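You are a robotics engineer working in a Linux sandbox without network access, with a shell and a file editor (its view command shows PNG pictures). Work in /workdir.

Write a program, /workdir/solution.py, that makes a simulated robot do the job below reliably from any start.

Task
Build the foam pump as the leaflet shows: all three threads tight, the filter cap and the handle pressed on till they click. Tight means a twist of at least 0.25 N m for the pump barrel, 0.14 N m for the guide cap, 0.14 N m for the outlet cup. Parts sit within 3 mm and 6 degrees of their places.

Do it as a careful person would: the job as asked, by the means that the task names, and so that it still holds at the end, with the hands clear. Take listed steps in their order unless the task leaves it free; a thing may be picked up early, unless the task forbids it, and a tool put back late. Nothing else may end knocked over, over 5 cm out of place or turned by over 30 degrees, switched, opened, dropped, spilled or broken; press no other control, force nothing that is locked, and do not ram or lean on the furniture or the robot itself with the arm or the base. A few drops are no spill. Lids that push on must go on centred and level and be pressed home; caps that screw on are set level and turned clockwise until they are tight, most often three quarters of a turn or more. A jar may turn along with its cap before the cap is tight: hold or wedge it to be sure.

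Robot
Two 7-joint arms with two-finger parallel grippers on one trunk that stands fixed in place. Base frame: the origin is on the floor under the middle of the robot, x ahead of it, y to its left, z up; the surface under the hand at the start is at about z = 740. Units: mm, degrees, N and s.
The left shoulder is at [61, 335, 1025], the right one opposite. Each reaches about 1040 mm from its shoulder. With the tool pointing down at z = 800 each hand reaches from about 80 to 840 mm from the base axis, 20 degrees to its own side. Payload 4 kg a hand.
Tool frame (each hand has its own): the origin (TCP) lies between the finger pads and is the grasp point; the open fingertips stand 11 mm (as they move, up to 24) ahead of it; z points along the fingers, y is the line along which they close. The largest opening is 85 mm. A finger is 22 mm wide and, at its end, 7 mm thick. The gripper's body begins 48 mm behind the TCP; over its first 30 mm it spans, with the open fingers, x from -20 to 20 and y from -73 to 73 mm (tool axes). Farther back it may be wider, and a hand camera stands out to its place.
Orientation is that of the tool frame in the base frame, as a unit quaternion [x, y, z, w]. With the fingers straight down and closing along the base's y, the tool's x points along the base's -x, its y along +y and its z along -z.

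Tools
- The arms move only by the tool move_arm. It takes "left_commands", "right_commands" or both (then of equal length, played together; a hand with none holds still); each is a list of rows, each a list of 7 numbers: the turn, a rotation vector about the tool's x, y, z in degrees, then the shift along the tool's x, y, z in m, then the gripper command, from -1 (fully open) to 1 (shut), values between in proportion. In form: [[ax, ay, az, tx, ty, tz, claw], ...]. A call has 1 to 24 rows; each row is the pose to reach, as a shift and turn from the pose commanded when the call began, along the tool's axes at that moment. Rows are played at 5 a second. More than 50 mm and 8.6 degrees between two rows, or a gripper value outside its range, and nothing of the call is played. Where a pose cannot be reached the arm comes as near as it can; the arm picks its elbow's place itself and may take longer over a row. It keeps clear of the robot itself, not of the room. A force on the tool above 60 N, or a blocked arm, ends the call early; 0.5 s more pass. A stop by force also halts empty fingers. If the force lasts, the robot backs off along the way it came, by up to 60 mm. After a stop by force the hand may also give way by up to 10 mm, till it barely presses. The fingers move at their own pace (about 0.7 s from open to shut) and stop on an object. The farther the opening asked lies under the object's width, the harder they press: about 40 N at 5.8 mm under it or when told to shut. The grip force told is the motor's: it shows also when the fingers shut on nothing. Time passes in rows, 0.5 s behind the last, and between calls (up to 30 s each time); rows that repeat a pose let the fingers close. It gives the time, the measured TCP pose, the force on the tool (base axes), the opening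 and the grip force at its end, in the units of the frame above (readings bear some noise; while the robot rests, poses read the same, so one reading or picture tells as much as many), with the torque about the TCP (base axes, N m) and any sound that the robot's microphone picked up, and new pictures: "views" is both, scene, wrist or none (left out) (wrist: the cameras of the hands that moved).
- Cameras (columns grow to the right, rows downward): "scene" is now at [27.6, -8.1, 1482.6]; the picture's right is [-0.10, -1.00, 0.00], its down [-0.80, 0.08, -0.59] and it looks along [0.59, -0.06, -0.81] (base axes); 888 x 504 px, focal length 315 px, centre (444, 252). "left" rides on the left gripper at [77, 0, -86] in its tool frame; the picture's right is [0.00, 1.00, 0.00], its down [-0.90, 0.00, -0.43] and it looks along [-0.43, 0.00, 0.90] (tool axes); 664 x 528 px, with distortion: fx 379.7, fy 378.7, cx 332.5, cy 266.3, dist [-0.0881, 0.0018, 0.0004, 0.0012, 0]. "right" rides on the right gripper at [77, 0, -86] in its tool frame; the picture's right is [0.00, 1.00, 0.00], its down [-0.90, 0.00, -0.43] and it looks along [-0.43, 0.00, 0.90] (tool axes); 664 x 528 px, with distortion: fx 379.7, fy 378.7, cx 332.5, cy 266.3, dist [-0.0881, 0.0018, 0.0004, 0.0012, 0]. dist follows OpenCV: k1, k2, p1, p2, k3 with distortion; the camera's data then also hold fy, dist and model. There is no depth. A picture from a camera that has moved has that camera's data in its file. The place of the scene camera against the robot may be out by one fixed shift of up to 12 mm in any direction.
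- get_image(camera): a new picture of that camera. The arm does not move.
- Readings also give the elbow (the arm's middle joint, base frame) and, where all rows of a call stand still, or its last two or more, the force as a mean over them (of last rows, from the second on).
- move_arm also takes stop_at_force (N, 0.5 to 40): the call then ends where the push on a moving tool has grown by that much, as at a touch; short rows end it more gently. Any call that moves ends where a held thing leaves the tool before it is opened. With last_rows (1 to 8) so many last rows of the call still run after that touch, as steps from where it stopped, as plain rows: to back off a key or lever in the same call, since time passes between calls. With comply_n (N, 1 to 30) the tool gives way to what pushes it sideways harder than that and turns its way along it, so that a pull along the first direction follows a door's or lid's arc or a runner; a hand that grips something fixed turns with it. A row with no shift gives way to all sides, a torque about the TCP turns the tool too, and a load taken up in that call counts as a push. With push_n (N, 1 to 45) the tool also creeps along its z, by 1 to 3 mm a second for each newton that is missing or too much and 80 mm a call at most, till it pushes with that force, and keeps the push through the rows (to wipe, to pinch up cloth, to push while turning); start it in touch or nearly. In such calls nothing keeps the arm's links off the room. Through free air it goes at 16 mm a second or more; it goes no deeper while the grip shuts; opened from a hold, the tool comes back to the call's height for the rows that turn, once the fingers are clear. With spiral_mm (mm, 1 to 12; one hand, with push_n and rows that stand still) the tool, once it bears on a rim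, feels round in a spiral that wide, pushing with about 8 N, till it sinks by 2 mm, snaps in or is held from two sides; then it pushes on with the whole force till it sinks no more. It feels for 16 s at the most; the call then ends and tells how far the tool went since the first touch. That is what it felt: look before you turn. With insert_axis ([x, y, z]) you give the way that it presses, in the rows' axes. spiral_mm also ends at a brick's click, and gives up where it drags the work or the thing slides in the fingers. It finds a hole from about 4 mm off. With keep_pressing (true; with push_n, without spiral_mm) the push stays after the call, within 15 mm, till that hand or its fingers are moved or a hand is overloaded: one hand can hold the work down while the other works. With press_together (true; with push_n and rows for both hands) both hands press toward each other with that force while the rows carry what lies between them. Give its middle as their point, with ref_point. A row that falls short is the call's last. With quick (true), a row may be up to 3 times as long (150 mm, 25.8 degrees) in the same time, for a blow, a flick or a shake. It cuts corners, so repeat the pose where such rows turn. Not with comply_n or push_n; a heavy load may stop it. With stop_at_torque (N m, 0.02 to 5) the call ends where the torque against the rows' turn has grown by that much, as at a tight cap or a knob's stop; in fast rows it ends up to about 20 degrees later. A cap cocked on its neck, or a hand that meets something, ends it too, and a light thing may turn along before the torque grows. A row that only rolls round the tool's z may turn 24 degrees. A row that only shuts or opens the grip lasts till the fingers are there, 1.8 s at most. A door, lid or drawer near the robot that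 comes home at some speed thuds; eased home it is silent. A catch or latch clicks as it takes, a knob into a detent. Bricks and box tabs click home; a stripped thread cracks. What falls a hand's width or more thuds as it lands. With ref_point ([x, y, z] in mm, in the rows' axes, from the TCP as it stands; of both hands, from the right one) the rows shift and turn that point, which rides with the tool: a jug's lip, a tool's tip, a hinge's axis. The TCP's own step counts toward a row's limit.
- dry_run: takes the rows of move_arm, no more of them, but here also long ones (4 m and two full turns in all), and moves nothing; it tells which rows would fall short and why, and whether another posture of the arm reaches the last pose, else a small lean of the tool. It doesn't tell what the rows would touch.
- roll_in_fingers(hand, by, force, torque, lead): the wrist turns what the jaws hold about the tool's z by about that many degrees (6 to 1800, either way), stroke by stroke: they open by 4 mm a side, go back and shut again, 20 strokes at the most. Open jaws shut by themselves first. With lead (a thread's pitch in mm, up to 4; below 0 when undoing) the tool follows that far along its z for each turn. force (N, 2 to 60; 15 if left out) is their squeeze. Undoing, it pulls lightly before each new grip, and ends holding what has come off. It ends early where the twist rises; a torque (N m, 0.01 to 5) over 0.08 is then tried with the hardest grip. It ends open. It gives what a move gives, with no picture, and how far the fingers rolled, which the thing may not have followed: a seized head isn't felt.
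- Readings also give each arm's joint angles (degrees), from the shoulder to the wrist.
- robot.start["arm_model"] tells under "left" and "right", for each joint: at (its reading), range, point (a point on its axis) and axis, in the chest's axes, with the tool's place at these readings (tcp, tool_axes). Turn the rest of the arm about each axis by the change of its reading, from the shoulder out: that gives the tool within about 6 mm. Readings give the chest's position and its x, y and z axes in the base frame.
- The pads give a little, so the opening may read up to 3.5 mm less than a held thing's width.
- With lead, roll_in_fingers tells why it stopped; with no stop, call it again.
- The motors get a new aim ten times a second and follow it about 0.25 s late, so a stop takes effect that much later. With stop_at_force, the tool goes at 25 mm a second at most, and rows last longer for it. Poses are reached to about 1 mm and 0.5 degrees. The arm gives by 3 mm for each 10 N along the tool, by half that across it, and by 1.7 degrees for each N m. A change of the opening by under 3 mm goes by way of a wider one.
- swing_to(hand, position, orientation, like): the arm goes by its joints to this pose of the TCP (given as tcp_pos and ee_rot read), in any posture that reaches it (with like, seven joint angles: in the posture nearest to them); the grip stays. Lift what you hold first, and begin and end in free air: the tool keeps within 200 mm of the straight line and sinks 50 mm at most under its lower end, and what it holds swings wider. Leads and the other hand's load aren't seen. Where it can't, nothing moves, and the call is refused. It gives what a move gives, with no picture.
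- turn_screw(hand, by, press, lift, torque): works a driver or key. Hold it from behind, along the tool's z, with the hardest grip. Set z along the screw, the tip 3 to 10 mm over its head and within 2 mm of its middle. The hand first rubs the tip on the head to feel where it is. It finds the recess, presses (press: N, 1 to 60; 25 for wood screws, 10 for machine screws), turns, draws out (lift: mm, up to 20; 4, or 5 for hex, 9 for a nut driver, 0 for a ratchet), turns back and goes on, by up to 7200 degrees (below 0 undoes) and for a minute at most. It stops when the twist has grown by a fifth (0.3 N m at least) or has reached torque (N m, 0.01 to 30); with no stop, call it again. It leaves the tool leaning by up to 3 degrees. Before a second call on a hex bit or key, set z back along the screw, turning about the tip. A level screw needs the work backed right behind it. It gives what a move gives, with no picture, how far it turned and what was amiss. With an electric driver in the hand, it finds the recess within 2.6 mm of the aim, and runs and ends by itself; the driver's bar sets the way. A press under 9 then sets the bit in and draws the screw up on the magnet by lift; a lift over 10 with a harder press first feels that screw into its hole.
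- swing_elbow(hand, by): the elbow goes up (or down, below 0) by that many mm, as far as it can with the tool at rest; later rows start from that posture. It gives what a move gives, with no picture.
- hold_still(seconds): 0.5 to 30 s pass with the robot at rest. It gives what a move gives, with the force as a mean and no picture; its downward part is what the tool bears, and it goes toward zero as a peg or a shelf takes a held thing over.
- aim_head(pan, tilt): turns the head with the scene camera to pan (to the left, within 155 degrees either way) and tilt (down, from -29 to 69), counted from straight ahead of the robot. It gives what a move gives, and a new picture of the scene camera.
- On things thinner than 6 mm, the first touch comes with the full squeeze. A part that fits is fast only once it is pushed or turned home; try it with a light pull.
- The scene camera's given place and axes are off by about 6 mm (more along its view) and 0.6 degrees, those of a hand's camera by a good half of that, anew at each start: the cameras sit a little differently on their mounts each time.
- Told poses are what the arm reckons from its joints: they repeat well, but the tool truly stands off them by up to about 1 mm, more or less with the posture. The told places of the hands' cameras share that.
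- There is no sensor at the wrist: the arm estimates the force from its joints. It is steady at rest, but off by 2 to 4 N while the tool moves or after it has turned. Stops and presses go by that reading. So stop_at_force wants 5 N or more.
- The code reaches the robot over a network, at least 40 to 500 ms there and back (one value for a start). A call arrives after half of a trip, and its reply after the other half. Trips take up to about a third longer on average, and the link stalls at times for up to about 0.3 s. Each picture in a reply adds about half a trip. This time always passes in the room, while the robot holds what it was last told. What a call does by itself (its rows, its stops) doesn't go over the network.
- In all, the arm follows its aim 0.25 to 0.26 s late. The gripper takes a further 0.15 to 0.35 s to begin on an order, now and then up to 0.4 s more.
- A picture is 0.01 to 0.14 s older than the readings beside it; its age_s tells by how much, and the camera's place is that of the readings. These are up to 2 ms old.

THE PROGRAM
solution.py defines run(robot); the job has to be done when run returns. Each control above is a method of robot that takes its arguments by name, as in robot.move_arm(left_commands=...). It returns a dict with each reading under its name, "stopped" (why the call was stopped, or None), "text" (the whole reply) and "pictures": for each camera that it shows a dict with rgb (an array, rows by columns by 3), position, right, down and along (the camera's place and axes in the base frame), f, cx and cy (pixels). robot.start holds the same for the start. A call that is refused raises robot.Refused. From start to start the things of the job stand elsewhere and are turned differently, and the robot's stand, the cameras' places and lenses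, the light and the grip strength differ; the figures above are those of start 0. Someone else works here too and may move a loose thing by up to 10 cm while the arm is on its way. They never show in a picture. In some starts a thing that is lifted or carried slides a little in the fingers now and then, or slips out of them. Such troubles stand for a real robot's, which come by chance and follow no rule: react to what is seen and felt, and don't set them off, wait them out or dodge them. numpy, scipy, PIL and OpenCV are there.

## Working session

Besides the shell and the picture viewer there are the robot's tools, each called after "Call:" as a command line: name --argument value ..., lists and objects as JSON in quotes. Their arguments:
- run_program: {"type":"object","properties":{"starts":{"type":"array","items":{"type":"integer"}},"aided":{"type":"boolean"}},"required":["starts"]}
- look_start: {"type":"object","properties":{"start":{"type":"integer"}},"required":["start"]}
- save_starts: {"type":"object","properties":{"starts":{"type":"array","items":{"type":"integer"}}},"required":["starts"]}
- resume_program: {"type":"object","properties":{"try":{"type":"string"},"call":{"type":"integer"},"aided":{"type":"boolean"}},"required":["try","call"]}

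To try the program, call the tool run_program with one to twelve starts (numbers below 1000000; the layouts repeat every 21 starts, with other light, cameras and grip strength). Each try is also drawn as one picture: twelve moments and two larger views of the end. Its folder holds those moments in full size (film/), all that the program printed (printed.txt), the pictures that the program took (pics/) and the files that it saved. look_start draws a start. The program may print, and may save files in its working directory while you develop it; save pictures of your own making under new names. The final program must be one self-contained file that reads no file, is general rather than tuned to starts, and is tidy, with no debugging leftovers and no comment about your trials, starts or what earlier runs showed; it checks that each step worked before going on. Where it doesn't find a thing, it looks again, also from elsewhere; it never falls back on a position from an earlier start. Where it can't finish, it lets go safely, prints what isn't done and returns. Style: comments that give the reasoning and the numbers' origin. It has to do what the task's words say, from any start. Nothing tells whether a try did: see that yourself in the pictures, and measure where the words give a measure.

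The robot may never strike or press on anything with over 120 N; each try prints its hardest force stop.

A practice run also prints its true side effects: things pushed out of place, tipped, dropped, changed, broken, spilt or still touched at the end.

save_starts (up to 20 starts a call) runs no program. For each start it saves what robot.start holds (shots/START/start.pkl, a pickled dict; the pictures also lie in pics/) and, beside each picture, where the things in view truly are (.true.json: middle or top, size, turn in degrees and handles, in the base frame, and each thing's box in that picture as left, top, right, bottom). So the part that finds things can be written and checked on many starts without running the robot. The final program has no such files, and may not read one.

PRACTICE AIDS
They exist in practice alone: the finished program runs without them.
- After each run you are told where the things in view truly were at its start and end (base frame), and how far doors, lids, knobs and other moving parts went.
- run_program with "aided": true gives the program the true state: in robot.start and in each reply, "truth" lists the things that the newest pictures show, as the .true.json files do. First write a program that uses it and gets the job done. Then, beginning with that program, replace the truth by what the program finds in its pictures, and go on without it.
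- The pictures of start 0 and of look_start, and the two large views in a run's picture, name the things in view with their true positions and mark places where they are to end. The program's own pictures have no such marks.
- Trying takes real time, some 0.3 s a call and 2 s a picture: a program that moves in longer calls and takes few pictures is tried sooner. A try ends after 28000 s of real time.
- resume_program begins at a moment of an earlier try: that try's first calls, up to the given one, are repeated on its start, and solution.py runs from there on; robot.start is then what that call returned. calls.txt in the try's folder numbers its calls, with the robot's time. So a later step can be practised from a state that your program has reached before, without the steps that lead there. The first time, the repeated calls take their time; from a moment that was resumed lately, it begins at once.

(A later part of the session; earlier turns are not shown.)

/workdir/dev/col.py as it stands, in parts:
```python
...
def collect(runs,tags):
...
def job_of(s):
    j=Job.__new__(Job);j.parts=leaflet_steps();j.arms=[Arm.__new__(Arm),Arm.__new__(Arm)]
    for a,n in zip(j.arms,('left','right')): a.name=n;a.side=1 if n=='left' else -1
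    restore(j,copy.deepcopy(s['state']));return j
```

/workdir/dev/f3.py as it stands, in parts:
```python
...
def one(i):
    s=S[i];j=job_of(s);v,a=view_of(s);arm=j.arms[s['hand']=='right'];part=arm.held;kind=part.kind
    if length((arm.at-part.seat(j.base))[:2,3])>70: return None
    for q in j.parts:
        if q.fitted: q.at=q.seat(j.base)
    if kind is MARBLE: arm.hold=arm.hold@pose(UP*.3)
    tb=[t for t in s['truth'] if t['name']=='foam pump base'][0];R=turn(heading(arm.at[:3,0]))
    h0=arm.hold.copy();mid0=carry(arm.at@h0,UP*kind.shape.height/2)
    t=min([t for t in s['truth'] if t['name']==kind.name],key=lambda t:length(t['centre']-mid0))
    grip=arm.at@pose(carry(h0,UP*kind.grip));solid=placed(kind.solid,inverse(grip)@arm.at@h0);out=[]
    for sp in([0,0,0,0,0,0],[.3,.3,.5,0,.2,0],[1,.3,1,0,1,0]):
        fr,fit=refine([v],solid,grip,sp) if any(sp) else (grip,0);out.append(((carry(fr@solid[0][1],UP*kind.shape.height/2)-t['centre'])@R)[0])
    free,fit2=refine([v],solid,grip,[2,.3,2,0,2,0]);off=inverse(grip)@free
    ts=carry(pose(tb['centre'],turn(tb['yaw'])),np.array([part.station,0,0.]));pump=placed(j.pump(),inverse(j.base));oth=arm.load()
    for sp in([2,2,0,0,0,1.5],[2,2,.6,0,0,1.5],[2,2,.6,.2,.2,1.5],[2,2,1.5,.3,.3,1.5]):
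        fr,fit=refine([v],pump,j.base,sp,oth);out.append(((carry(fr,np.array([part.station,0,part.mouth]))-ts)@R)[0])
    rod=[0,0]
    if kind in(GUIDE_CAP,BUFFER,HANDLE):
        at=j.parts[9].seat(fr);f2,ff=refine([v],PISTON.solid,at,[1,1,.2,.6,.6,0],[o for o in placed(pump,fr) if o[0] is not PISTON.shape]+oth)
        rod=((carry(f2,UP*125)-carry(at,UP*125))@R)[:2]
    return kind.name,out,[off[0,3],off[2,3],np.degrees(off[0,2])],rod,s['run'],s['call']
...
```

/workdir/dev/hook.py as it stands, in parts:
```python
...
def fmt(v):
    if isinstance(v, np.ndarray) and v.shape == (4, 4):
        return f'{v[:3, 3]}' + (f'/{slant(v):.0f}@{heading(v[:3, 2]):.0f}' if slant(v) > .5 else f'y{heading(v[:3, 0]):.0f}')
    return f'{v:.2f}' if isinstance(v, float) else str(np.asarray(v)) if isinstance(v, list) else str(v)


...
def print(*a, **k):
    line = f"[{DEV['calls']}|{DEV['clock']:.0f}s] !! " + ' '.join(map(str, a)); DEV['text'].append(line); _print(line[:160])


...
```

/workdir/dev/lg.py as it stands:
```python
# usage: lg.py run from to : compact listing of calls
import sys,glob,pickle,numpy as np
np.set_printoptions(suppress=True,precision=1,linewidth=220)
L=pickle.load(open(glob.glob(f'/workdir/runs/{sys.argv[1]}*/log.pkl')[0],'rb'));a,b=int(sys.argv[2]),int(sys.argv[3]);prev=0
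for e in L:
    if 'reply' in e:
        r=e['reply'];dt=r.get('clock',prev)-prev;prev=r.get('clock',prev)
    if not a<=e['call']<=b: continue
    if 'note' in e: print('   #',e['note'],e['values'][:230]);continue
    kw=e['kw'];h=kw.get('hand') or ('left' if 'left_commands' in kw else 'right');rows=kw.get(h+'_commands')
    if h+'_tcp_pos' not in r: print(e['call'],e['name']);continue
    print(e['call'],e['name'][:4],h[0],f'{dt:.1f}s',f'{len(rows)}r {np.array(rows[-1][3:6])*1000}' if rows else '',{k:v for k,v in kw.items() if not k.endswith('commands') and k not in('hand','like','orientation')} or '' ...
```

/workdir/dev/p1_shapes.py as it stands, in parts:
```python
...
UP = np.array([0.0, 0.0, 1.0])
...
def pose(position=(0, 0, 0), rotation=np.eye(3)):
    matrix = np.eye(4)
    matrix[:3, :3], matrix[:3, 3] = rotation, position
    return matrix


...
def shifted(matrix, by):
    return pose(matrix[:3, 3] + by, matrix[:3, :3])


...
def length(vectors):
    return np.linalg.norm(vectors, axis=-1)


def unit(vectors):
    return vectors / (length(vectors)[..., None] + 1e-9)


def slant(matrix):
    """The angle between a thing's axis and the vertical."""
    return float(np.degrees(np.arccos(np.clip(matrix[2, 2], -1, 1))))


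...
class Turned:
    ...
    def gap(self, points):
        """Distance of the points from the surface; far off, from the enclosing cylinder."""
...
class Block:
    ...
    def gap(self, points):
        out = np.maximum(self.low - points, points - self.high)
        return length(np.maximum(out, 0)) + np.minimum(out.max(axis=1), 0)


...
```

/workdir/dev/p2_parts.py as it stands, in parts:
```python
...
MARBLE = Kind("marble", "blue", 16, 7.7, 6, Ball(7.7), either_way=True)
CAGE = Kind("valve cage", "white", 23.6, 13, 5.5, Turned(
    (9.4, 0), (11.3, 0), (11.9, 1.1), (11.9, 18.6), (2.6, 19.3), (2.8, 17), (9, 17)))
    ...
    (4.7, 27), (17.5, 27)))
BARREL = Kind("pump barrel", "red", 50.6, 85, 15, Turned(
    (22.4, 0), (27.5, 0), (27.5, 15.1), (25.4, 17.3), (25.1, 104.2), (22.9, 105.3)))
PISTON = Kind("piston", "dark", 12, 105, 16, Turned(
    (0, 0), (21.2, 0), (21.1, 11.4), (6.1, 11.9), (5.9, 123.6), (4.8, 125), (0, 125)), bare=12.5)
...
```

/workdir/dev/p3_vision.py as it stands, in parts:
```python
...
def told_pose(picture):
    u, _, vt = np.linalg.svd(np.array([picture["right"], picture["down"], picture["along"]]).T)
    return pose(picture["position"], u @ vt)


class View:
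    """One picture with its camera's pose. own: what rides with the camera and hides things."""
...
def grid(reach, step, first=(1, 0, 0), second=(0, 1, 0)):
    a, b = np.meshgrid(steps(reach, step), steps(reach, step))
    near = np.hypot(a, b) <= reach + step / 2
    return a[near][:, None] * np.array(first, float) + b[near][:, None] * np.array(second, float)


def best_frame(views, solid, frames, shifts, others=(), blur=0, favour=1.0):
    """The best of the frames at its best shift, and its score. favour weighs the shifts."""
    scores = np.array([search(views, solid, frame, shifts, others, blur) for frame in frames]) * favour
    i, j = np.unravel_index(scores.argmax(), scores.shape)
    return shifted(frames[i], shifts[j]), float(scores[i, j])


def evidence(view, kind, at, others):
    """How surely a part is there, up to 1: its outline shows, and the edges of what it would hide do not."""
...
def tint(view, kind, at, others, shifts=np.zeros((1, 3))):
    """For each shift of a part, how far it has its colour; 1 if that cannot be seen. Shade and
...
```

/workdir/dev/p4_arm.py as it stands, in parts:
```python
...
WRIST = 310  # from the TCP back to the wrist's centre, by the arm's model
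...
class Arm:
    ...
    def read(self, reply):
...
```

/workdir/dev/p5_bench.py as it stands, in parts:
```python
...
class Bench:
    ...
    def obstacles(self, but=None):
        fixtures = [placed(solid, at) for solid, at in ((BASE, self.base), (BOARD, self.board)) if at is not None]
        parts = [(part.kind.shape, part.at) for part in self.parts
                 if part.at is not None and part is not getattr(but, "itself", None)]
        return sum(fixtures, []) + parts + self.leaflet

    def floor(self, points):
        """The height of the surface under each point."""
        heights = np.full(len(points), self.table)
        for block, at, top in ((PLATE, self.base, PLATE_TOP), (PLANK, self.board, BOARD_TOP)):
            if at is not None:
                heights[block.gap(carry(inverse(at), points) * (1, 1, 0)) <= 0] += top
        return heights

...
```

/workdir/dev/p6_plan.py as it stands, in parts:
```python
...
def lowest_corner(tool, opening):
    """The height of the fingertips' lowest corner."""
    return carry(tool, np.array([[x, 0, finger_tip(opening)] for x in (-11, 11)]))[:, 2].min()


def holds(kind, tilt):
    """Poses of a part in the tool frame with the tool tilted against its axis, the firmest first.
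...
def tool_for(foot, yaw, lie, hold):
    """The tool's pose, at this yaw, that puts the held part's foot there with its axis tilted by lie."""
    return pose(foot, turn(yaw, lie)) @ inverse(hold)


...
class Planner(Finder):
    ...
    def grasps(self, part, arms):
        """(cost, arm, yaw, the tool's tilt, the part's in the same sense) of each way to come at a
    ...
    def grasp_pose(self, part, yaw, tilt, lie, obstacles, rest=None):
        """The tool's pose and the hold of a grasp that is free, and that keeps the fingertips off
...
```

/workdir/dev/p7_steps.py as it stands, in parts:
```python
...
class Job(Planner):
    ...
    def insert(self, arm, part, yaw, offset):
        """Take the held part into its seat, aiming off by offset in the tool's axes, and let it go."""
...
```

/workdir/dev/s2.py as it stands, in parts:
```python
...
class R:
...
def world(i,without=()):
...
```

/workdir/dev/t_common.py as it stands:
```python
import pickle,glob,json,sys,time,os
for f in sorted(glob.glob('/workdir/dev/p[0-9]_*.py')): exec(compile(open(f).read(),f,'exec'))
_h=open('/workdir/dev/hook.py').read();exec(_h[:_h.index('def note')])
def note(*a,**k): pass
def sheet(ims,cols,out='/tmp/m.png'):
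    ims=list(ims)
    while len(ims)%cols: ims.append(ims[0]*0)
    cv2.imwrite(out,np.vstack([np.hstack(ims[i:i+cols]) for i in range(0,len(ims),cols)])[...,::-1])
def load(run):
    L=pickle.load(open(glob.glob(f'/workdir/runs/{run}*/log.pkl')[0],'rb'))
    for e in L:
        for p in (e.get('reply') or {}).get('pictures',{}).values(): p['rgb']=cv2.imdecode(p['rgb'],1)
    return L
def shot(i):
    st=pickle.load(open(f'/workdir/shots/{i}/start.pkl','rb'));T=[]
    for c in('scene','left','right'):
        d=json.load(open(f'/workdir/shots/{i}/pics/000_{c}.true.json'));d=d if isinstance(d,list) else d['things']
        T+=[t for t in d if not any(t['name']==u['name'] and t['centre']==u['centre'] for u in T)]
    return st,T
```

View /tmp/m.png

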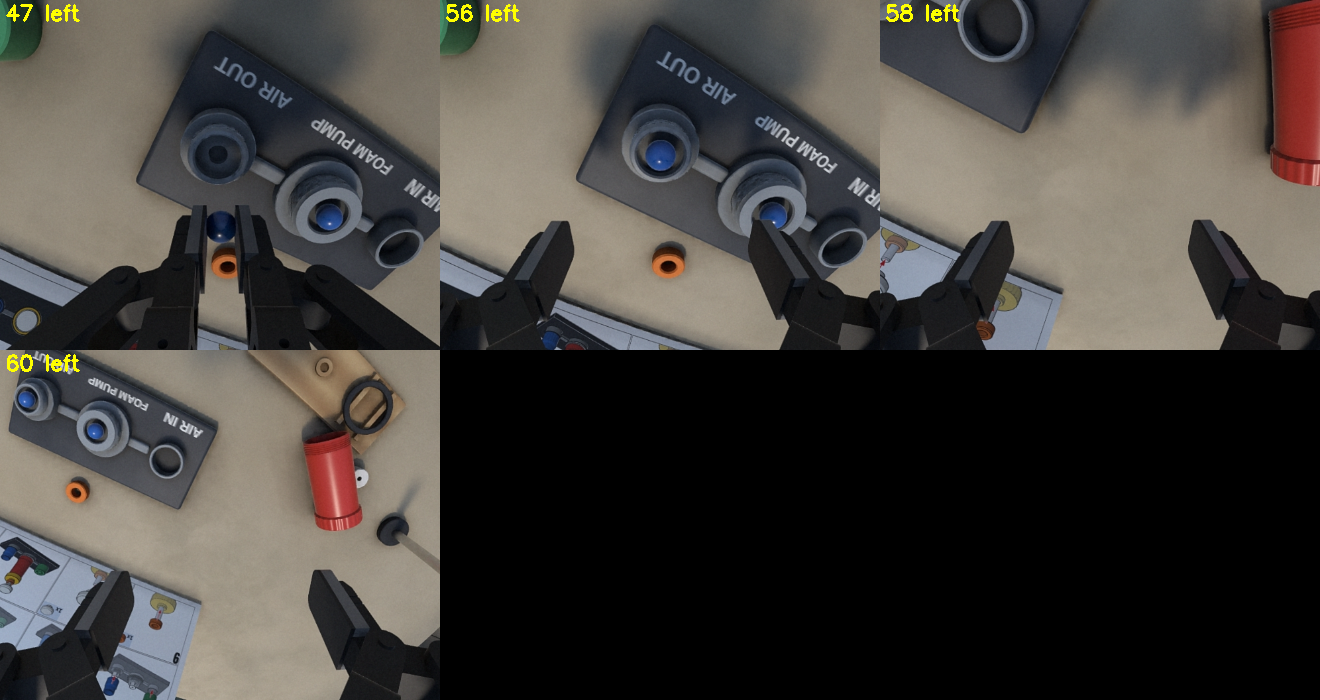

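```bash
cd /workdir/dev; python3 lg.py 022_start79 17 43 | grep -v "# sight" | cut -c1-200; cat > /tmp/v.py <<'E'
import sys;sys.path.insert(0,'/workdir/dev')
from t_common import *
L=load('022_start79');ims=[]
for e in L:
    r=e.get('reply')
    if r and 10<e['call']<80 and r['pictures']:
        for h,p in r['pictures'].items():
            im=cv2.resize(p['rgb'],(440,350));cv2.putText(im,f"{e['call']} {h}",(5,20),0,.7,(255,255,0),2);ims+=[im]*(15<e['call']<46)
        print(e['call'],[(t['name'][-6:],np.round(t['centre']).tolist(),t['tilt']) for t in r['truth'] if t['name'] in('pump barrel','valve cage','foam pump base')])
sheet(ims,3)
E
python3 /tmp/v.py
```

```text
17 move l 0.7s 1r [ 0.  0. -0.] {'views': 'wrist'} [688.7, 364.2, 969.7] w 85.1 g 0.0 F [-3.9, 1.1, -0.7]  
18 move l 5.6s 14r [367.2  -4.5  -0.4]  [409.6, 126.3, 970.6] w 85.1 g 0.1 F [-2.3, 0.7, -1.2]  
19 move l 0.7s 1r [-0.  0.  0.] {'views': 'wrist'} [409.7, 126.3, 970.5] w 85.1 g 0.0 F [-2.6, 0.6, -0.7]  
20 move l 5.6s 9r [-151.9  -53.4   61.1]  [567.4, 91.9, 908.8] w 85.1 g 0.1 F [-2.8, 0.9, -0.8]  
21 move l 0.8s 1r [ 0. -0.  0.] {'views': 'wrist'} [567.1, 91.5, 909.1] w 85.1 g 0.0 F [-2.7, 0.9, -0.2]  
   # base [605.3  99.8 739.8]y-90 fit=0.83
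   # step marble
22 move l 21.2s 24r [-270.2  245.6   11.1]  [781.2, 387.3, 896.3] w 85.1 g 0.1 F [-7.6, 3.6, 0.2]  
23 move l 1.2s 3r [-14.7   0.   83.6]  [780.7, 387.0, 811.6] w 85.1 g 0.1 F [-4.6, 2.7, -0.3]  
24 move l 0.7s 1r [ 0. -0. -0.] {'views': 'wrist'} [780.8, 387.1, 812.0] w 85.1 g 0.1 F [-6.4, 3.8, 0.6]  
   # measure marble 0.82 [811.6 379.2 739.8]y0 fit=0.95 ERR [-0.4  0.2 -0.5] z740 t0 y-99
   # plan marble left [165.  10.   0.] 165 None 0
25 move l 2.7s 6r [23.2 -0.3 31.4]  [808.4, 380.2, 784.3] w 34.1 g 0.0 F [-6.0, 4.1, -0.9]  
26 move l 1.4s 2r [-3.   0.1 16.8] {'stop_at_force': 9} [808.5, 380.2, 768.2] w 34.1 g 0.0 F [2.3, -0.5, 1.9]  
27 move l 1.4s 1r [ 0.  0. -0.]  [808.5, 380.2, 768.3] w 16.1 g 22.5 F [2.0, -0.6, 0.8]  
   # grip marble 16.10 22.50 [ 2.  -0.6  0.8]
28 move l 5.5s 24r [-132.8  304.3  -83.5]  [589.4, 124.3, 827.5] w 16.1 g 22.5 F [0.2, -0.5, 0.9]  
29 move l 1.3s 4r [-8.9 19.  -1.6]  [575.6, 107.5, 827.9] w 16.1 g 22.1 F [0.7, 0.9, -0.7]  
30 move l 0.8s 1r [0. 0. 0.] {'views': 'wrist'} [575.6, 107.5, 827.6] w 16.1 g 22.5 F [0.3, 0.6, -1.0]  
   # hold marble [0.  0.  0.2]y0 [ 2.  -0.1 -2. ]y0 0.86 fit=0.92 ERR [-0.2  0.7 -0.3] z799 t1 y-99
   # base [604.7 100.5 739.8]y-90 fit=0.87
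31 move l 2.3s 7r [24.5 -0.7 15. ]  [601.8, 101.4, 816.6] w 16.1 g 23.0 F [1.8, -1.0, 1.9]  
32 move l 1.4s 4r [-1.   0.1  5.2] {'stop_at_force': 7} [601.4, 101.5, 811.7] w 16.1 g 21.9 F [-0.9, 1.0, -2.2]  
   # insert marble 7.01 [-0.2  0.2  7.2] [-0.9  1.  -2.2] None ERR [-0.4  0.7 -0.2] z783 t1 y-99
33 move l 1.1s 1r [ 0.  0. -0.]  [601.5, 101.5, 811.7] w 28.4 g 0.0 F [-0.7, 0.9, -2.4]  
34 move l 0.9s 2r [  2.6   0.  -14.8]  [602.2, 101.3, 827.1] w 28.4 g 0.1 F [-2.8, 0.7, -1.1]  
35 move l 2.6s 7r [-27.4   0.1  -0. ]  [575.4, 108.3, 821.9] w 85.1 g 0.0 F [-1.9, -0.5, -0.3]  
36 move l 0.8s 1r [ 0. -0.  0.] {'views': 'wrist'} [575.5, 108.2, 822.3] w 85.1 g 0.0 F [-2.8, 0.9, -0.6]  
   # base [604.6 100.6 739.8]y-90 fit=0.86
   # seated marble 0.76 [0.1 0.5 1.9]y-0 fit=0.88 ERR [0.  0.5 1.4] z773 t29 y-103
   # step marble
37 move l 5.8s 24r [  63.5 -281.1   10. ]  [709.2, 363.8, 811.2] w 85.1 g 0.0 F [2.5, -1.9, -2.2]  
38 move l 0.8s 1r [ 0. -0.  0.]  [708.9, 363.7, 811.0] w 85.1 g 0.0 F [2.0, -1.7, -1.6]  
39 move l 0.7s 1r [0. 0. 0.] {'views': 'wrist'} [709.0, 363.7, 811.2] w 85.1 g 0.1 F [1.6, -1.0, -2.1]  
   # measure marble 0.83 [682.7 348.8 739.8]y0 fit=0.94 ERR [-0.3 -0.2 -0.5] z740 t0 y144
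   # plan marble left [30.  0.  0.] 30 None 0
40 move l 2.5s 6r [30.4  0.4 27.5]  [682.7, 348.7, 783.9] w 34.3 g 0.0 F [1.3, -3.4, -1.6]  
41 move l 1.5s 2r [-0.  -0.  17.8] {'stop_at_force': 9} [682.9, 347.9, 765.6] w 34.3 g 0.0 F [0.2, 0.9, 0.3]  
42 move l 0.9s 2r [ 0. -0.  0.]  [683.0, 347.9, 766.0] w 34.3 g 0.1 F [-0.8, 0.3, -0.8]  
43 move l 1.0s 2r [-0.1  0.4  0. ]  [682.9, 349.2, 766.0] w 34.3 g 0.1 F [0.2, 0.6, -1.1]  
11 [('e cage', [711.0, 494.0, 750.0], 0), ('e cage', [633.0, 259.0, 750.0], 0), ('barrel', [716.0, 190.0, 792.0], 0)]
13 [('e cage', [711.0, 494.0, 750.0], 0), ('e cage', [633.0, 259.0, 750.0], 0), ('barrel', [716.0, 190.0, 792.0], 0)]
15 [('e cage', [711.0, 494.0, 750.0], 0), ('e cage', [633.0, 259.0, 750.0], 0), ('barrel', [716.0, 190.0, 792.0], 0), ('p base', [605.0, 100.0, 763.0], 0)]
17 [('e cage', [711.0, 494.0, 750.0], 0), ('e cage', [633.0, 259.0, 750.0], 0), ('barrel', [716.0, 190.0, 792.0], 0), ('p base', [605.0, 100.0, 763.0], 0)]
19 [('e cage', [711.0, 494.0, 750.0], 0), ('e cage', [633.0, 259.0, 750.0], 0), ('barrel', [716.0, 190.0, 792.0], 0), ('p base', [605.0, 100.0, 763.0], 0)]
21 [('e cage', [711.0, 494.0, 750.0], 0), ('e cage', [633.0, 259.0, 750.0], 0), ('barrel', [716.0, 190.0, 792.0], 0), ('p base', [605.0, 100.0, 763.0], 0)]
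24 [('e cage', [711.0, 494.0, 750.0], 0), ('e cage', [633.0, 259.0, 750.0], 0), ('barrel', [713.0, 273.0, 792.0], 0), ('p base', [605.0, 100.0, 763.0], 0)]
30 [('e cage', [711.0, 494.0, 750.0], 0), ('e cage', [519.0, 393.0, 750.0], 0), ('barrel', [537.0, 361.0, 766.0], 92), ('p base', [605.0, 100.0, 763.0], 0)]
36 [('e cage', [711.0, 494.0, 750.0], 0), ('e cage', [519.0, 393.0, 750.0], 0), ('barrel', [537.0, 361.0, 766.0], 92), ('p base', [605.0, 100.0, 763.0], 0)]
39 [('e cage', [711.0, 494.0, 750.0], 0), ('e cage', [519.0, 393.0, 750.0], 0), ('barrel', [537.0, 361.0, 766.0], 92), ('p base', [605.0, 100.0, 763.0], 0)]
47 [('e cage', [711.0, 494.0, 750.0], 0), ('e cage', [519.0, 393.0, 750.0], 0), ('barrel', [537.0, 361.0, 766.0], 92), ('p base', [605.0, 100.0, 763.0], 0)]
56 [('e cage', [711.0, 494.0, 750.0], 0), ('e cage', [519.0, 393.0, 750.0], 0), ('barrel', [537.0, 361.0, 766.0], 92), ('p base', [605.0, 100.0, 763.0], 0)]
58 [('e cage', [711.0, 494.0, 750.0], 0), ('e cage', [519.0, 393.0, 750.0], 0), ('barrel', [537.0, 361.0, 766.0], 92), ('p base', [605.0, 100.0, 763.0], 0)]
60 [('e cage', [711.0, 494.0, 750.0], 0), ('e cage', [519.0, 393.0, 750.0], 0), ('barrel', [537.0, 361.0, 766.0], 92), ('p base', [605.0, 100.0, 763.0], 0)]
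62 [('e cage', [711.0, 494.0, 750.0], 0), ('e cage', [519.0, 393.0, 750.0], 0), ('barrel', [537.0, 361.0, 766.0], 92), ('p base', [605.0, 100.0, 763.0], 0)]
64 [('e cage', [711.0, 494.0, 750.0], 0), ('e cage', [519.0, 393.0, 750.0], 0), ('barrel', [537.0, 361.0, 766.0], 92), ('p base', [605.0, 100.0, 763.0], 0)]
66 [('e cage', [711.0, 494.0, 750.0], 0), ('e cage', [519.0, 393.0, 750.0], 0), ('barrel', [537.0, 361.0, 766.0], 92), ('p base', [605.0, 100.0, 763.0], 0)]
68 [('e cage', [711.0, 494.0, 750.0], 0), ('e cage', [519.0, 393.0, 750.0], 0), ('barrel', [537.0, 361.0, 766.0], 92), ('p base', [605.0, 100.0, 763.0], 0)]
70 [('e cage', [711.0, 494.0, 750.0], 0), ('e cage', [519.0, 393.0, 750.0], 0), ('barrel', [537.0, 361.0, 766.0], 92), ('p base', [605.0, 100.0, 763.0], 0)]
75 [('e cage', [711.0, 494.0, 750.0], 0), ('e cage', [615.0, 137.0, 820.0], 2), ('barrel', [539.0, 386.0, 766.0], 92), ('p base', [610.0, 85.0, 763.0], 0)]
77 [('e cage', [711.0, 494.0, 750.0], 0), ('e cage', [573.0, 92.0, 953.0], 2), ('barrel', [539.0, 386.0, 766.0], 92), ('p base', [610.0, 85.0, 763.0], 0)]
79 [('e cage', [711.0, 494.0, 750.0], 0), ('e cage', [620.0, 116.0, 816.0], 1), ('barrel', [539.0, 386.0, 766.0], 92), ('p base', [610.0, 85.0, 763.0], 0)]
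```

View /tmp/m.png

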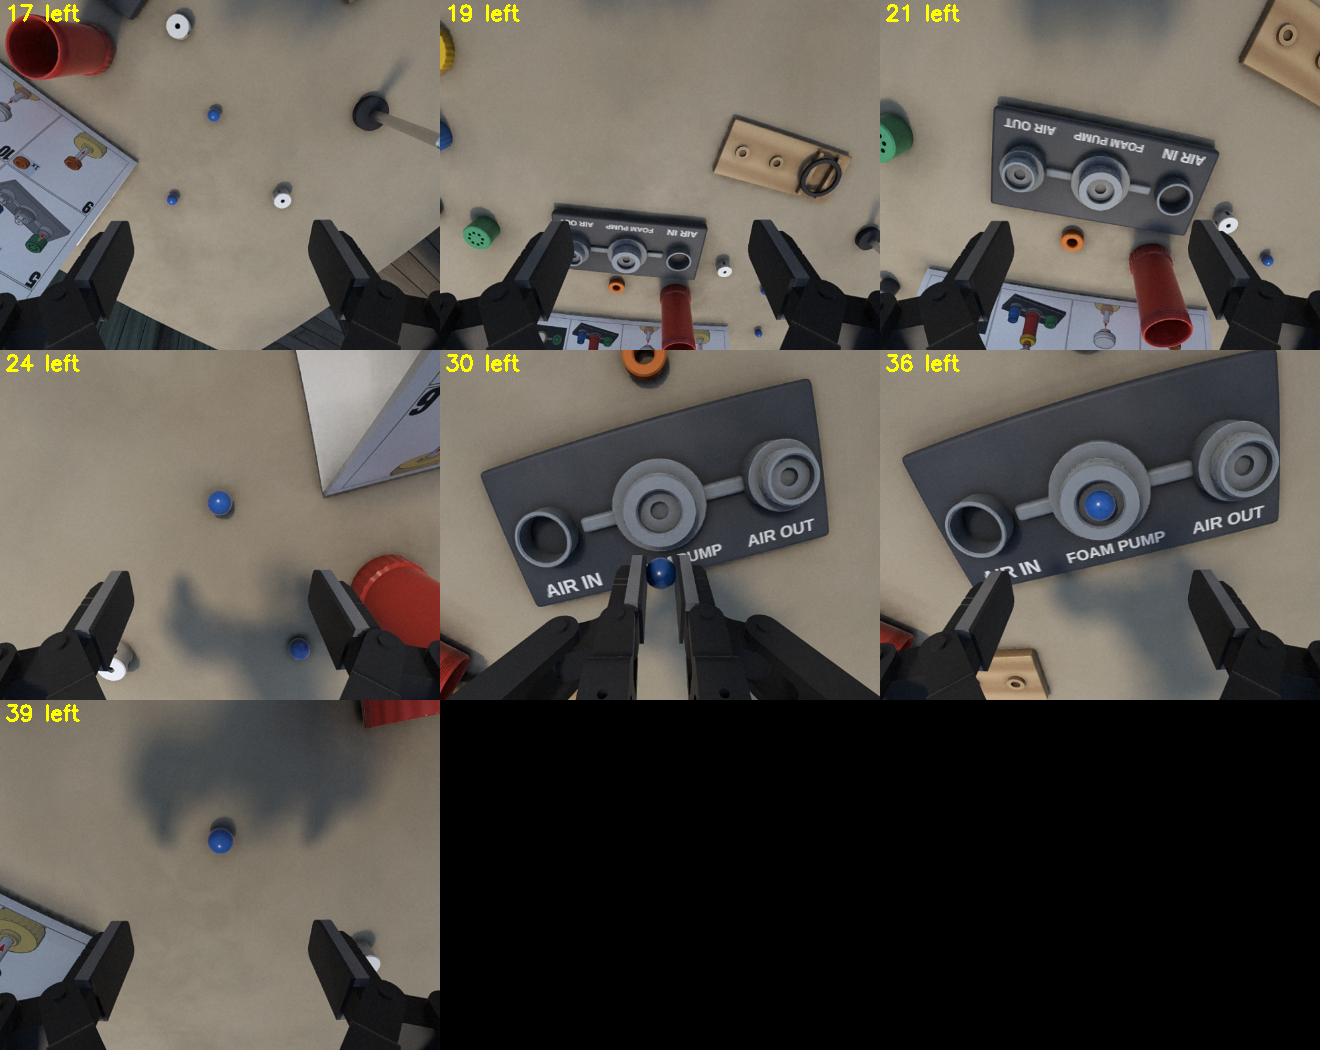

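```bash
cd /workdir/dev; python3 lg.py 022_start79 70 76 | cut -c1-200; cat > /tmp/v.py <<'E'
import sys;sys.path.insert(0,'/workdir/dev')
from t_common import *
for f in sorted(glob.glob('/workdir/runs/0[12]*/log.pkl')):
    L=pickle.load(open(f,'rb'));g=None
    for i,e in enumerate(L):
        if e.get('note')=='grip':
            r=[x for x in L[:i] if 'reply' in x][-1];h='left' if 'left_commands' in r['kw'] else 'right';g=(e['raw'][0],np.array(r['reply'][h+'_tcp_pos']),r['reply']['clock'],h)
        r=e.get('reply')
        if r and 'left the tool' in str(r.get('stopped')) and g:
            end=[t for x in L[i+1:] if 'reply' in x for t in x['reply'].get('truth',[]) if t['name']==g[0]][:1]
            print(f.split('/')[3],g[0],np.array(r[g[3]+'_tcp_pos'])-g[1],round(r['clock']-g[2],1),r.get('heard'),[(np.round(np.array(t['centre'])[:2]-r[g[3]+'_tcp_pos'][:2]).tolist(),t['tilt']) for t in end])
E
python3 /tmp/v.py
```

```text
70 move l 0.7s 1r [0. 0. 0.] {'views': 'wrist'} [528.1, 423.8, 816.4] w 85.1 g 0.0 F [-0.3, -0.7, 0.0]  
   # measure valve cage 0.77 [518.3 393.5 739.8]y0 fit=0.77 ERR [-0.7  0.5 -0.5] z740 t0 y3
   # plan valve cage left [75.  0.  0.] 75 None 0
71 move l 2.5s 6r [31.8  1.5 29.5]  [518.2, 393.7, 786.9] w 42.9 g 0.0 F [-0.3, -0.4, -1.2]  
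72 move l 1.4s 2r [ 0.1 -0.  15.4] {'stop_at_force': 9} [518.3, 392.9, 771.5] w 41.6 g 0.0 F [1.8, 0.1, 3.1]  
73 move l 1.9s 1r [0. 0. 0.]  [518.4, 392.8, 771.7] w 23.1 g 33.2 F [1.0, -0.4, 0.5]  
   # grip valve cage 23.10 33.20 [ 1.  -0.4  0.5]
74 move l 4.6s 20r [ 229.7 -160.1  -66.2]  [613.3, 130.2, 836.6] w 23.1 g 33.4 F [-0.7, 0.6, -0.5]  
75 move l 0.8s 1r [ 0.  0. -0.] {'views': 'wrist'} [613.4, 130.2, 836.7] w 23.1 g 33.2 F [-1.1, 0.3, -0.1]  
   # hold valve cage [-0.1  0.5 -0.1]y0 [-5.8 -0.  -5.3]/3@-180 0.79 fit=0.27 ERR [ 0.1 -0.4 -0.2] z810 t2 y0
   # base [609.9  97.  739.8]y-91 fit=0.32
76 move l 3.9s 14r [  48.7   35.9 -133. ]  [566.9, 91.1, 970.0] w 23.1 g 33.1 F [1.9, 0.1, -0.8]  Traceback (most recent call last):
  File "/tmp/v.py", line 7, in <module>
    r=[x for x in L[:i] if 'reply' in x][-1];h='left' if 'left_commands' in r['kw'] else 'right';g=(e['raw'][0],np.array(r['reply'][h+'_tcp_pos']),r['reply']['clock'],h)
                                                                                                    ~^^^^^^^
KeyError: 'raw'
```

```bash
cd /workdir/dev; sed -i "s/g=(e\['raw'\]\[0\],/g=(re.match(r'[a-z ]+',e['values']).group().strip(),/; s/^from t_common import \*/from t_common import *\nimport re/" /tmp/v.py; python3 /tmp/v.py; cat > /tmp/v2.py <<'E'
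import sys;sys.path.insert(0,'/workdir/dev')
from t_common import *
# displacements of parts not in hand
for f in sorted(glob.glob('/workdir/runs/0[12]*/log.pkl')):
    L=pickle.load(open(f,'rb'));last={};touched=set()
    for e in L:
        if e.get('note')=='grip': touched.add(e['values'][:7])
        r=e.get('reply')
        for t in (r or {}).get('truth',[]):
            n=t['name']
            if n in('marble','valve cage') or any(n.startswith(x.rstrip('0123456789. ')) for x in touched): continue
            c=np.array(t['centre'])
            if n in last and length(c-last[n][0])>6: print(f.split('/')[3],n,last[n][1],e['call'],np.round(length(c-last[n][0])),t['tilt'])
            last[n]=(c,e['call'])
E
python3 /tmp/v2.py
```

```text
011_start8 filter cap [246.1 323.4  14. ] 19.3 None [([-1.0, 0.0], 0)]
019_start12 pump barrel [ -7.9 -14.8 107.4] 2.6 None [([4.0, 20.0], 0)]
022_start69 pump barrel [-31.2 -42.8  40. ] 2.2 None [([28.0, 36.0], 0)]
022_start69 piston [  31.8 -148.4   60.3] 3.0 None [([-26.0, 121.0], 98)]
022_start72 pump handle [36.9 72.8 45.7] 2.3 None [([-38.0, -59.0], 0)]
022_start73 outlet cup [-21.  201.8  55.4] 10.6 None [([54.0, -90.0], 90)]
022_start74 pump barrel [ -5.  -70.1  34.8] 2.3 None [([21.0, -7.0], 92)]
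022_start77 air filter [152.3 172.9  47.2] 3.9 None [([-48.0, -57.0], 0)]
011_start8 pump barrel 147 148 58.0 0
014_start8 pump barrel 154 155 58.0 0
018_start14 filter cap 115 116 50.0 0
019_start7 outlet cup 137 138 59.0 0
021_start42 filter cap 105 106 59.0 0
021_start42 filter cap 106 107 15.0 0
022_start58 guide cap 225 226 63.0 0
022_start69 filter cap 117 118 50.0 0
022_start69 filter cap 118 119 30.0 0
022_start69 parts board 219 220 13.0 0
022_start70 pump handle 286 287 62.0 0
022_start79 pump barrel 21 22 83.0 0
022_start79 pump barrel 27 28 198.0 92
022_start79 pump barrel 70 71 15.0 92
022_start79 pump barrel 73 74 44.0 92
022_start79 foam pump base 73 74 16.0 0
```

```bash
cd /workdir/dev; cat > s4.py <<'E'
exec(open('s2.py').read().split("if __name__")[0])
rng=np.random.default_rng(0);out={}
def stands(view,kind,at,others):
    shifts=grid(22,1.5)
    fr,sc=best_frame([view],kind.solid,[at],shifts,others,favour=tint(view,kind,at,others,shifts))
    return sc,evidence(view,kind,fr,others)*tint(view,kind,fr,others)[0],length(fr[:3,3]-at[:3,3])
for i in range(41):
    b,V,T=world(i);p=R(i).start['pictures']['scene'];v=View(p,told_pose(p))
    for part in b.parts:
        if part.kind in(BARREL,PISTON) and part.at is not None:
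            o=b.obstacles(part);out.setdefault((part.kind.name,'true'),[]).append((*stands(v,part.kind,part.at,o),i))
            for k in range(4):
                a=rng.uniform(0,6.28);at=shifted(part.at,rng.uniform(50,100)*np.array([np.cos(a),np.sin(a),0]))
                if gap(o,at[None,:3,3]+8*UP)>35: out.setdefault((part.kind.name,'moved'),[]).append((*stands(v,part.kind,at,o),i))
for k,a in out.items():
    a=np.array(a);print(k,len(a));print('  score',np.round(np.percentile(a[:,0],[0,5,10,25,50,75,90,95,100]),2).tolist(),'\n  evid',np.round(np.percentile(a[:,1],[0,5,10,25,50,75,90,95,100]),2).tolist(),'shift',np.round(np.percentile(a[:,2],[50,90,100])))
E
python3 s4.py
```

```text
('pump barrel', 'true') 41
  score [0.0, 0.21, 0.35, 0.55, 0.73, 0.78, 0.8, 0.81, 0.82] 
  evid [0.0, 0.26, 0.43, 0.66, 0.82, 0.85, 0.86, 0.86, 0.87] shift [14. 22. 23.]
('pump barrel', 'moved') 120
  score [0.0, 0.0, 0.0, 0.02, 0.1, 0.22, 0.34, 0.47, 0.59] 
  evid [0.0, 0.0, 0.0, 0.03, 0.13, 0.26, 0.45, 0.53, 0.64] shift [22. 23. 23.]
('piston', 'true') 41
  score [0.0, 0.42, 0.44, 0.51, 0.59, 0.66, 0.7, 0.72, 0.75] 
  evid [0.0, 0.51, 0.54, 0.63, 0.7, 0.73, 0.75, 0.76, 0.77] shift [14. 22. 23.]
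('piston', 'moved') 127
  score [0.0, 0.0, 0.0, 0.01, 0.08, 0.26, 0.37, 0.44, 0.5] 
  evid [0.0, 0.0, 0.0, 0.01, 0.11, 0.32, 0.49, 0.56, 0.65] shift [22. 23. 23.]
```

```bash
cd /workdir/dev; cat > t6.py <<'E'
from col import *
s=collect(['022_start69'],('sight',))[-1];j=job_of(s);part=j.parts[9];part.at=s['raw'][2];print(fmt(part.at),fmt(j.board))
kind=part.kind;obst=j.obstacles(part)
for cost,arm,yaw,tilt,lie in j.grasps(part,j.arms):
    after=(tilt-lie+180)%360-180
    H=holds(kind,tilt-lie);tools=[tool_for(part.at[:3,3],yaw,lie,h) for h in H]
    lc=[lowest_corner(t,kind.width)-j.table for t in tools]
    print(arm.name,round(yaw),tilt,round(lie),'after',round(after),'floor',j.floor(part.at[None,:3,3])[0]-j.table,'lc',np.round(max(lc),1),j.grasp_pose(part,yaw,tilt,lie,obst,pose())[0] is not None)
E
python3 t6.py
```

```text
[562.7 302.2 762.5]/98@103 [567.  247.8 740.1]y-86
left 103 0 98 after -98 floor 0.0 lc 6.3 True
left 103 10 98 after -88 floor 0.0 lc 5.7 True
left 103 -10 98 after -108 floor 0.0 lc 5.7 True
left 103 19 98 after -79 floor 0.0 lc 5.2 True
left 103 -19 98 after -117 floor 0.0 lc 5.2 True
left 103 -27 98 after -125 floor 0.0 lc 4.7 True
left 103 30 98 after -68 floor 0.0 lc 4.6 True
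left 103 -35 98 after -133 floor 0.0 lc 4.4 True
left 103 45 98 after -53 floor 0.0 lc 4.1 True
left 103 55 98 after -43 floor 0.0 lc 3.9 True
left 103 70 98 after -28 floor 0.0 lc 3.9 False
```

```bash
cd /workdir/dev; python3 - <<'E'
from t_common import *
st=shot(0)[0]
for j in st['arm_model']['left']['joints']: print(j)
print({k:v for k,v in st['arm_model']['left'].items() if k!='joints'})
E
grep -n "plan" ../runs/022_start7[349]/notes.txt | grep -v "None 0" | cut -c1-160; python3 lg.py 022_start74 164 182 | cut -c1-190
```

```text
../runs/022_start73/notes.txt:103:[144|368s] plan outlet cup right [-260.  -27.    0.] -210 [ 700.  -180.   739.6] 0.00
../runs/022_start74/notes.txt:110:[170|506s] plan pump barrel right [-259.7  -27.     0. ] -180 [700.  150.  739.9] 0.00
../runs/022_start79/notes.txt:153:[254|678s] plan pump barrel left [ 39.7 -19.    0. ] 135 [640.  330.  739.8] 0.00
164 move l 2.3s 21r [ 142.6 -236.9  -97.9]  [658.0, 136.2, 865.8] w 41.3 g 0.1 F [-0.8, -1.7, 0.9] stopped in row 8 (left hand): the held thing left the tool; the commanded pose is now the m
   # step pump barrel
165 move l 2.2s 8r [  20.6    9.1 -109.3]  [621.0, 127.6, 970.1] w 85.3 g 0.1 F [-0.1, 0.7, 0.2]  
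166 move l 0.8s 1r [ 0. -0.  0.] {'views': 'wrist'} [620.9, 127.7, 969.8] w 85.3 g 0.1 F [-1.6, 0.1, -0.2]  
   # sight pump barrel 0.64 [664.1 178.3 767.8]/92@-77 ERR [-2.7 -1.9 -0.6] z733 t92 y-178
167 move l 8.1s 16r [ 116.2  445.3 -131.1]  [380.3, 519.4, 1101.0] w 85.3 g 0.0 F [-0.2, -1.3, -0.3]  
168 move r 5.6s 24r [233.4 502.2 201.4]  [614.1, -17.4, 898.8] w 85.3 g 0.0 F [-2.3, -0.6, -3.5]  
169 move r 2.6s 10r [   4.1 -144.8   72.8]  [672.8, 116.3, 828.5] w 85.3 g 0.0 F [-1.5, -0.4, -2.6]  
170 move r 0.8s 1r [0. 0. 0.] {'views': 'wrist'} [672.8, 116.3, 828.9] w 85.3 g 0.0 F [-1.7, -0.3, -2.2]  
   # measure pump barrel 0.77 [670.  178.9 768.1]/91@-80 fit=0.79 ERR [ 0.3 -1.9  0.2] z733 t92 y-178
   # plan pump barrel right [-259.7  -27.     0. ] -180 [700.  150.  739.9] 0.00
171 move r 3.9s 6r [25.7 -7.  -6.8]  [685.8, 93.0, 823.7] w 69.1 g 0.0 F [0.0, -0.9, -2.9]  
172 move r 2.9s 3r [23.5  0.2 45.9] {'stop_at_force': 9} [685.1, 92.5, 771.6] w 69.1 g 0.1 F [0.1, 0.4, 0.2]  
173 move r 1.8s 1r [0. 0. 0.]  [684.9, 92.4, 772.1] w 49.7 g 30.5 F [-0.2, 0.9, 0.8]  
   # grip pump barrel 49.70 30.50 [-0.2  0.9  0.8]
174 move r 5.5s 24r [-43.   30.1 -79.1]  [655.6, 90.4, 862.4] w 49.7 g 30.2 F [-0.7, -0.2, 0.4]  
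175 move r 3.6s 15r [-12.1 -71.4  10.9]  [693.6, 150.2, 847.7] w 49.7 g 30.3 F [-1.9, -1.2, 0.6]  
176 move r 0.8s 1r [-0.  0.  0.] {'views': 'wrist'} [693.6, 150.0, 847.7] w 49.7 g 30.3 F [-1.7, -1.0, 0.4]  
   # hold pump barrel [0.  0.  0.5]y-0 [-3.5  0.   4.8]/3@180 0.58 fit=0.55 ERR [-0.5 -1.   0.5] z758 t1 y-12
177 move r 2.5s 6r [-10.6   0.1   5.4]  [694.1, 149.3, 835.4] w 49.7 g 30.3 F [-0.3, -0.2, 0.1]  
178 move r 1.6s 5r [-7.9 -0.4  3.8] {'stop_at_force': 7} [694.3, 150.5, 828.9] w 49.7 g 30.4 F [-1.2, 0.6, 4.4]  
179 move r 1.2s 1r [-0.  0.  0.]  [694.1, 150.1, 826.8] w 69.1 g 0.1 F [-1.3, 0.2, 1.3]  
180 move r 1.3s 3r [ 40.5   0.  -19.9]  [694.4, 150.2, 872.4] w 69.1 g 0.0 F [-1.5, 0.5, 1.4]  
   # step pump barrel
181 move r 6.2s 24r [  64.9  669.6 -383.5]  [379.6, -520.1, 1100.1] w 69.1 g 0.0 F [0.2, 1.4, 1.2]  
182 move r 0.8s 1r [ 0. -0.  0.]  [379.6, -520.0, 1100.1] w 69.1 g 0.0 F [0.4, 1.4, 0.7]  Traceback (most recent call last):
  File "<stdin>", line 3, in <module>
KeyError: 'joints'
```

```bash
cd /workdir/dev; python3 - <<'E'
from t_common import *
st=shot(0)[0]
m=st['arm_model']['left']
print(m if not isinstance(m,dict) else '\n'.join(f'{k}: {v}' for k,v in m.items()))
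# joint 6 against a simple estimate
rows=[]
for f in sorted(glob.glob('/workdir/runs/022*/log.pkl')):
    for e in pickle.load(open(f,'rb')):
        r=e.get('reply')
        if not r or 'left_tcp_pos' not in r: continue
        for h,s in(('left',1),('right',-1)):
            at=pose(r[h+'_tcp_pos'],Rotation.from_quat(r[h+'_ee_rot']).as_matrix());sh=np.array([61,335*s,1025.]);w=at[:3,3]-WRIST*at[:3,2]
            rows.append((r[h+'_joint angles'][5],np.degrees(np.arccos(unit(w-sh)@at[:3,2])),length(w-sh),slant(at)))
a=np.array(rows);i=np.argsort(-abs(a[:,0]));print(a[i[:400:40]]);print(a[np.argsort(-a[:,1])[:400:40]])
E
```

```text
at: [9.36, 20.5, -27.52, 84.26, 9.55, 77.54, 142.59]
range: [[-175.0, 175.0], [-126.0, 126.0], [-175.0, 175.0], [2.0, 145.0], [-175.0, 175.0], [-117.0, 117.0], [-175.0, 175.0]]
point: [[60.0, 330.0, -128.4], [60.9, 335.3, 0.0], [134.6, 329.6, 197.1], [203.7, 312.5, 395.1], [361.6, 183.6, 351.3], [443.7, 120.6, 328.4], [443.6, 120.4, 161.0]]
axis: [[0.0, 0.0, -1.0], [0.1626, 0.9867, 0.0], [0.3456, -0.057, 0.9367], [0.5713, 0.8047, -0.1618], [0.7753, -0.5937, -0.2155], [0.6081, 0.7939, 0.0002], [0.0004, 0.0, -1.0]]
slides: [False, False, False, False, False, False, False]
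tcp: [443.7, 120.4, 18.9]
tool_axes: [[-1.0, 0.0007, -0.0004], [0.0007, 1.0, 0.0], [0.0004, 0.0, -1.0]]
[[115.3 128.7 720.3 153.4]
 [104.7 120.6 714.8 179.9]
 [ 99.  121.6 694.6 179.8]
 [ 96.4 109.6 720.9 179.8]
 [ 94.  109.2 717.1 179.9]
 [ 91.8 113.  699.6 170.3]
 [ 91.  111.  703.7 179.9]
 [ 91.  136.  532.1 179.7]
 [ 90.2 136.3 532.7 179.9]
 [ 90.  138.7 555.2 179.7]]
[[ 90.  138.7 554.8 179.8]
 [ 89.8 138.6 554.4 179.8]
 [ 89.7 138.5 553.8 179.8]
 [ 89.5 138.4 552.8 179.8]
 [ 84.7 136.6 532.8 179.8]
 [ 84.7 136.6 532.9 179.8]
 [ 84.7 136.6 532.9 179.8]
 [ 84.7 136.5 533.9 179.7]
 [ 84.7 136.5 533.8 179.7]
 [ 84.7 136.5 534.  179.7]]
```

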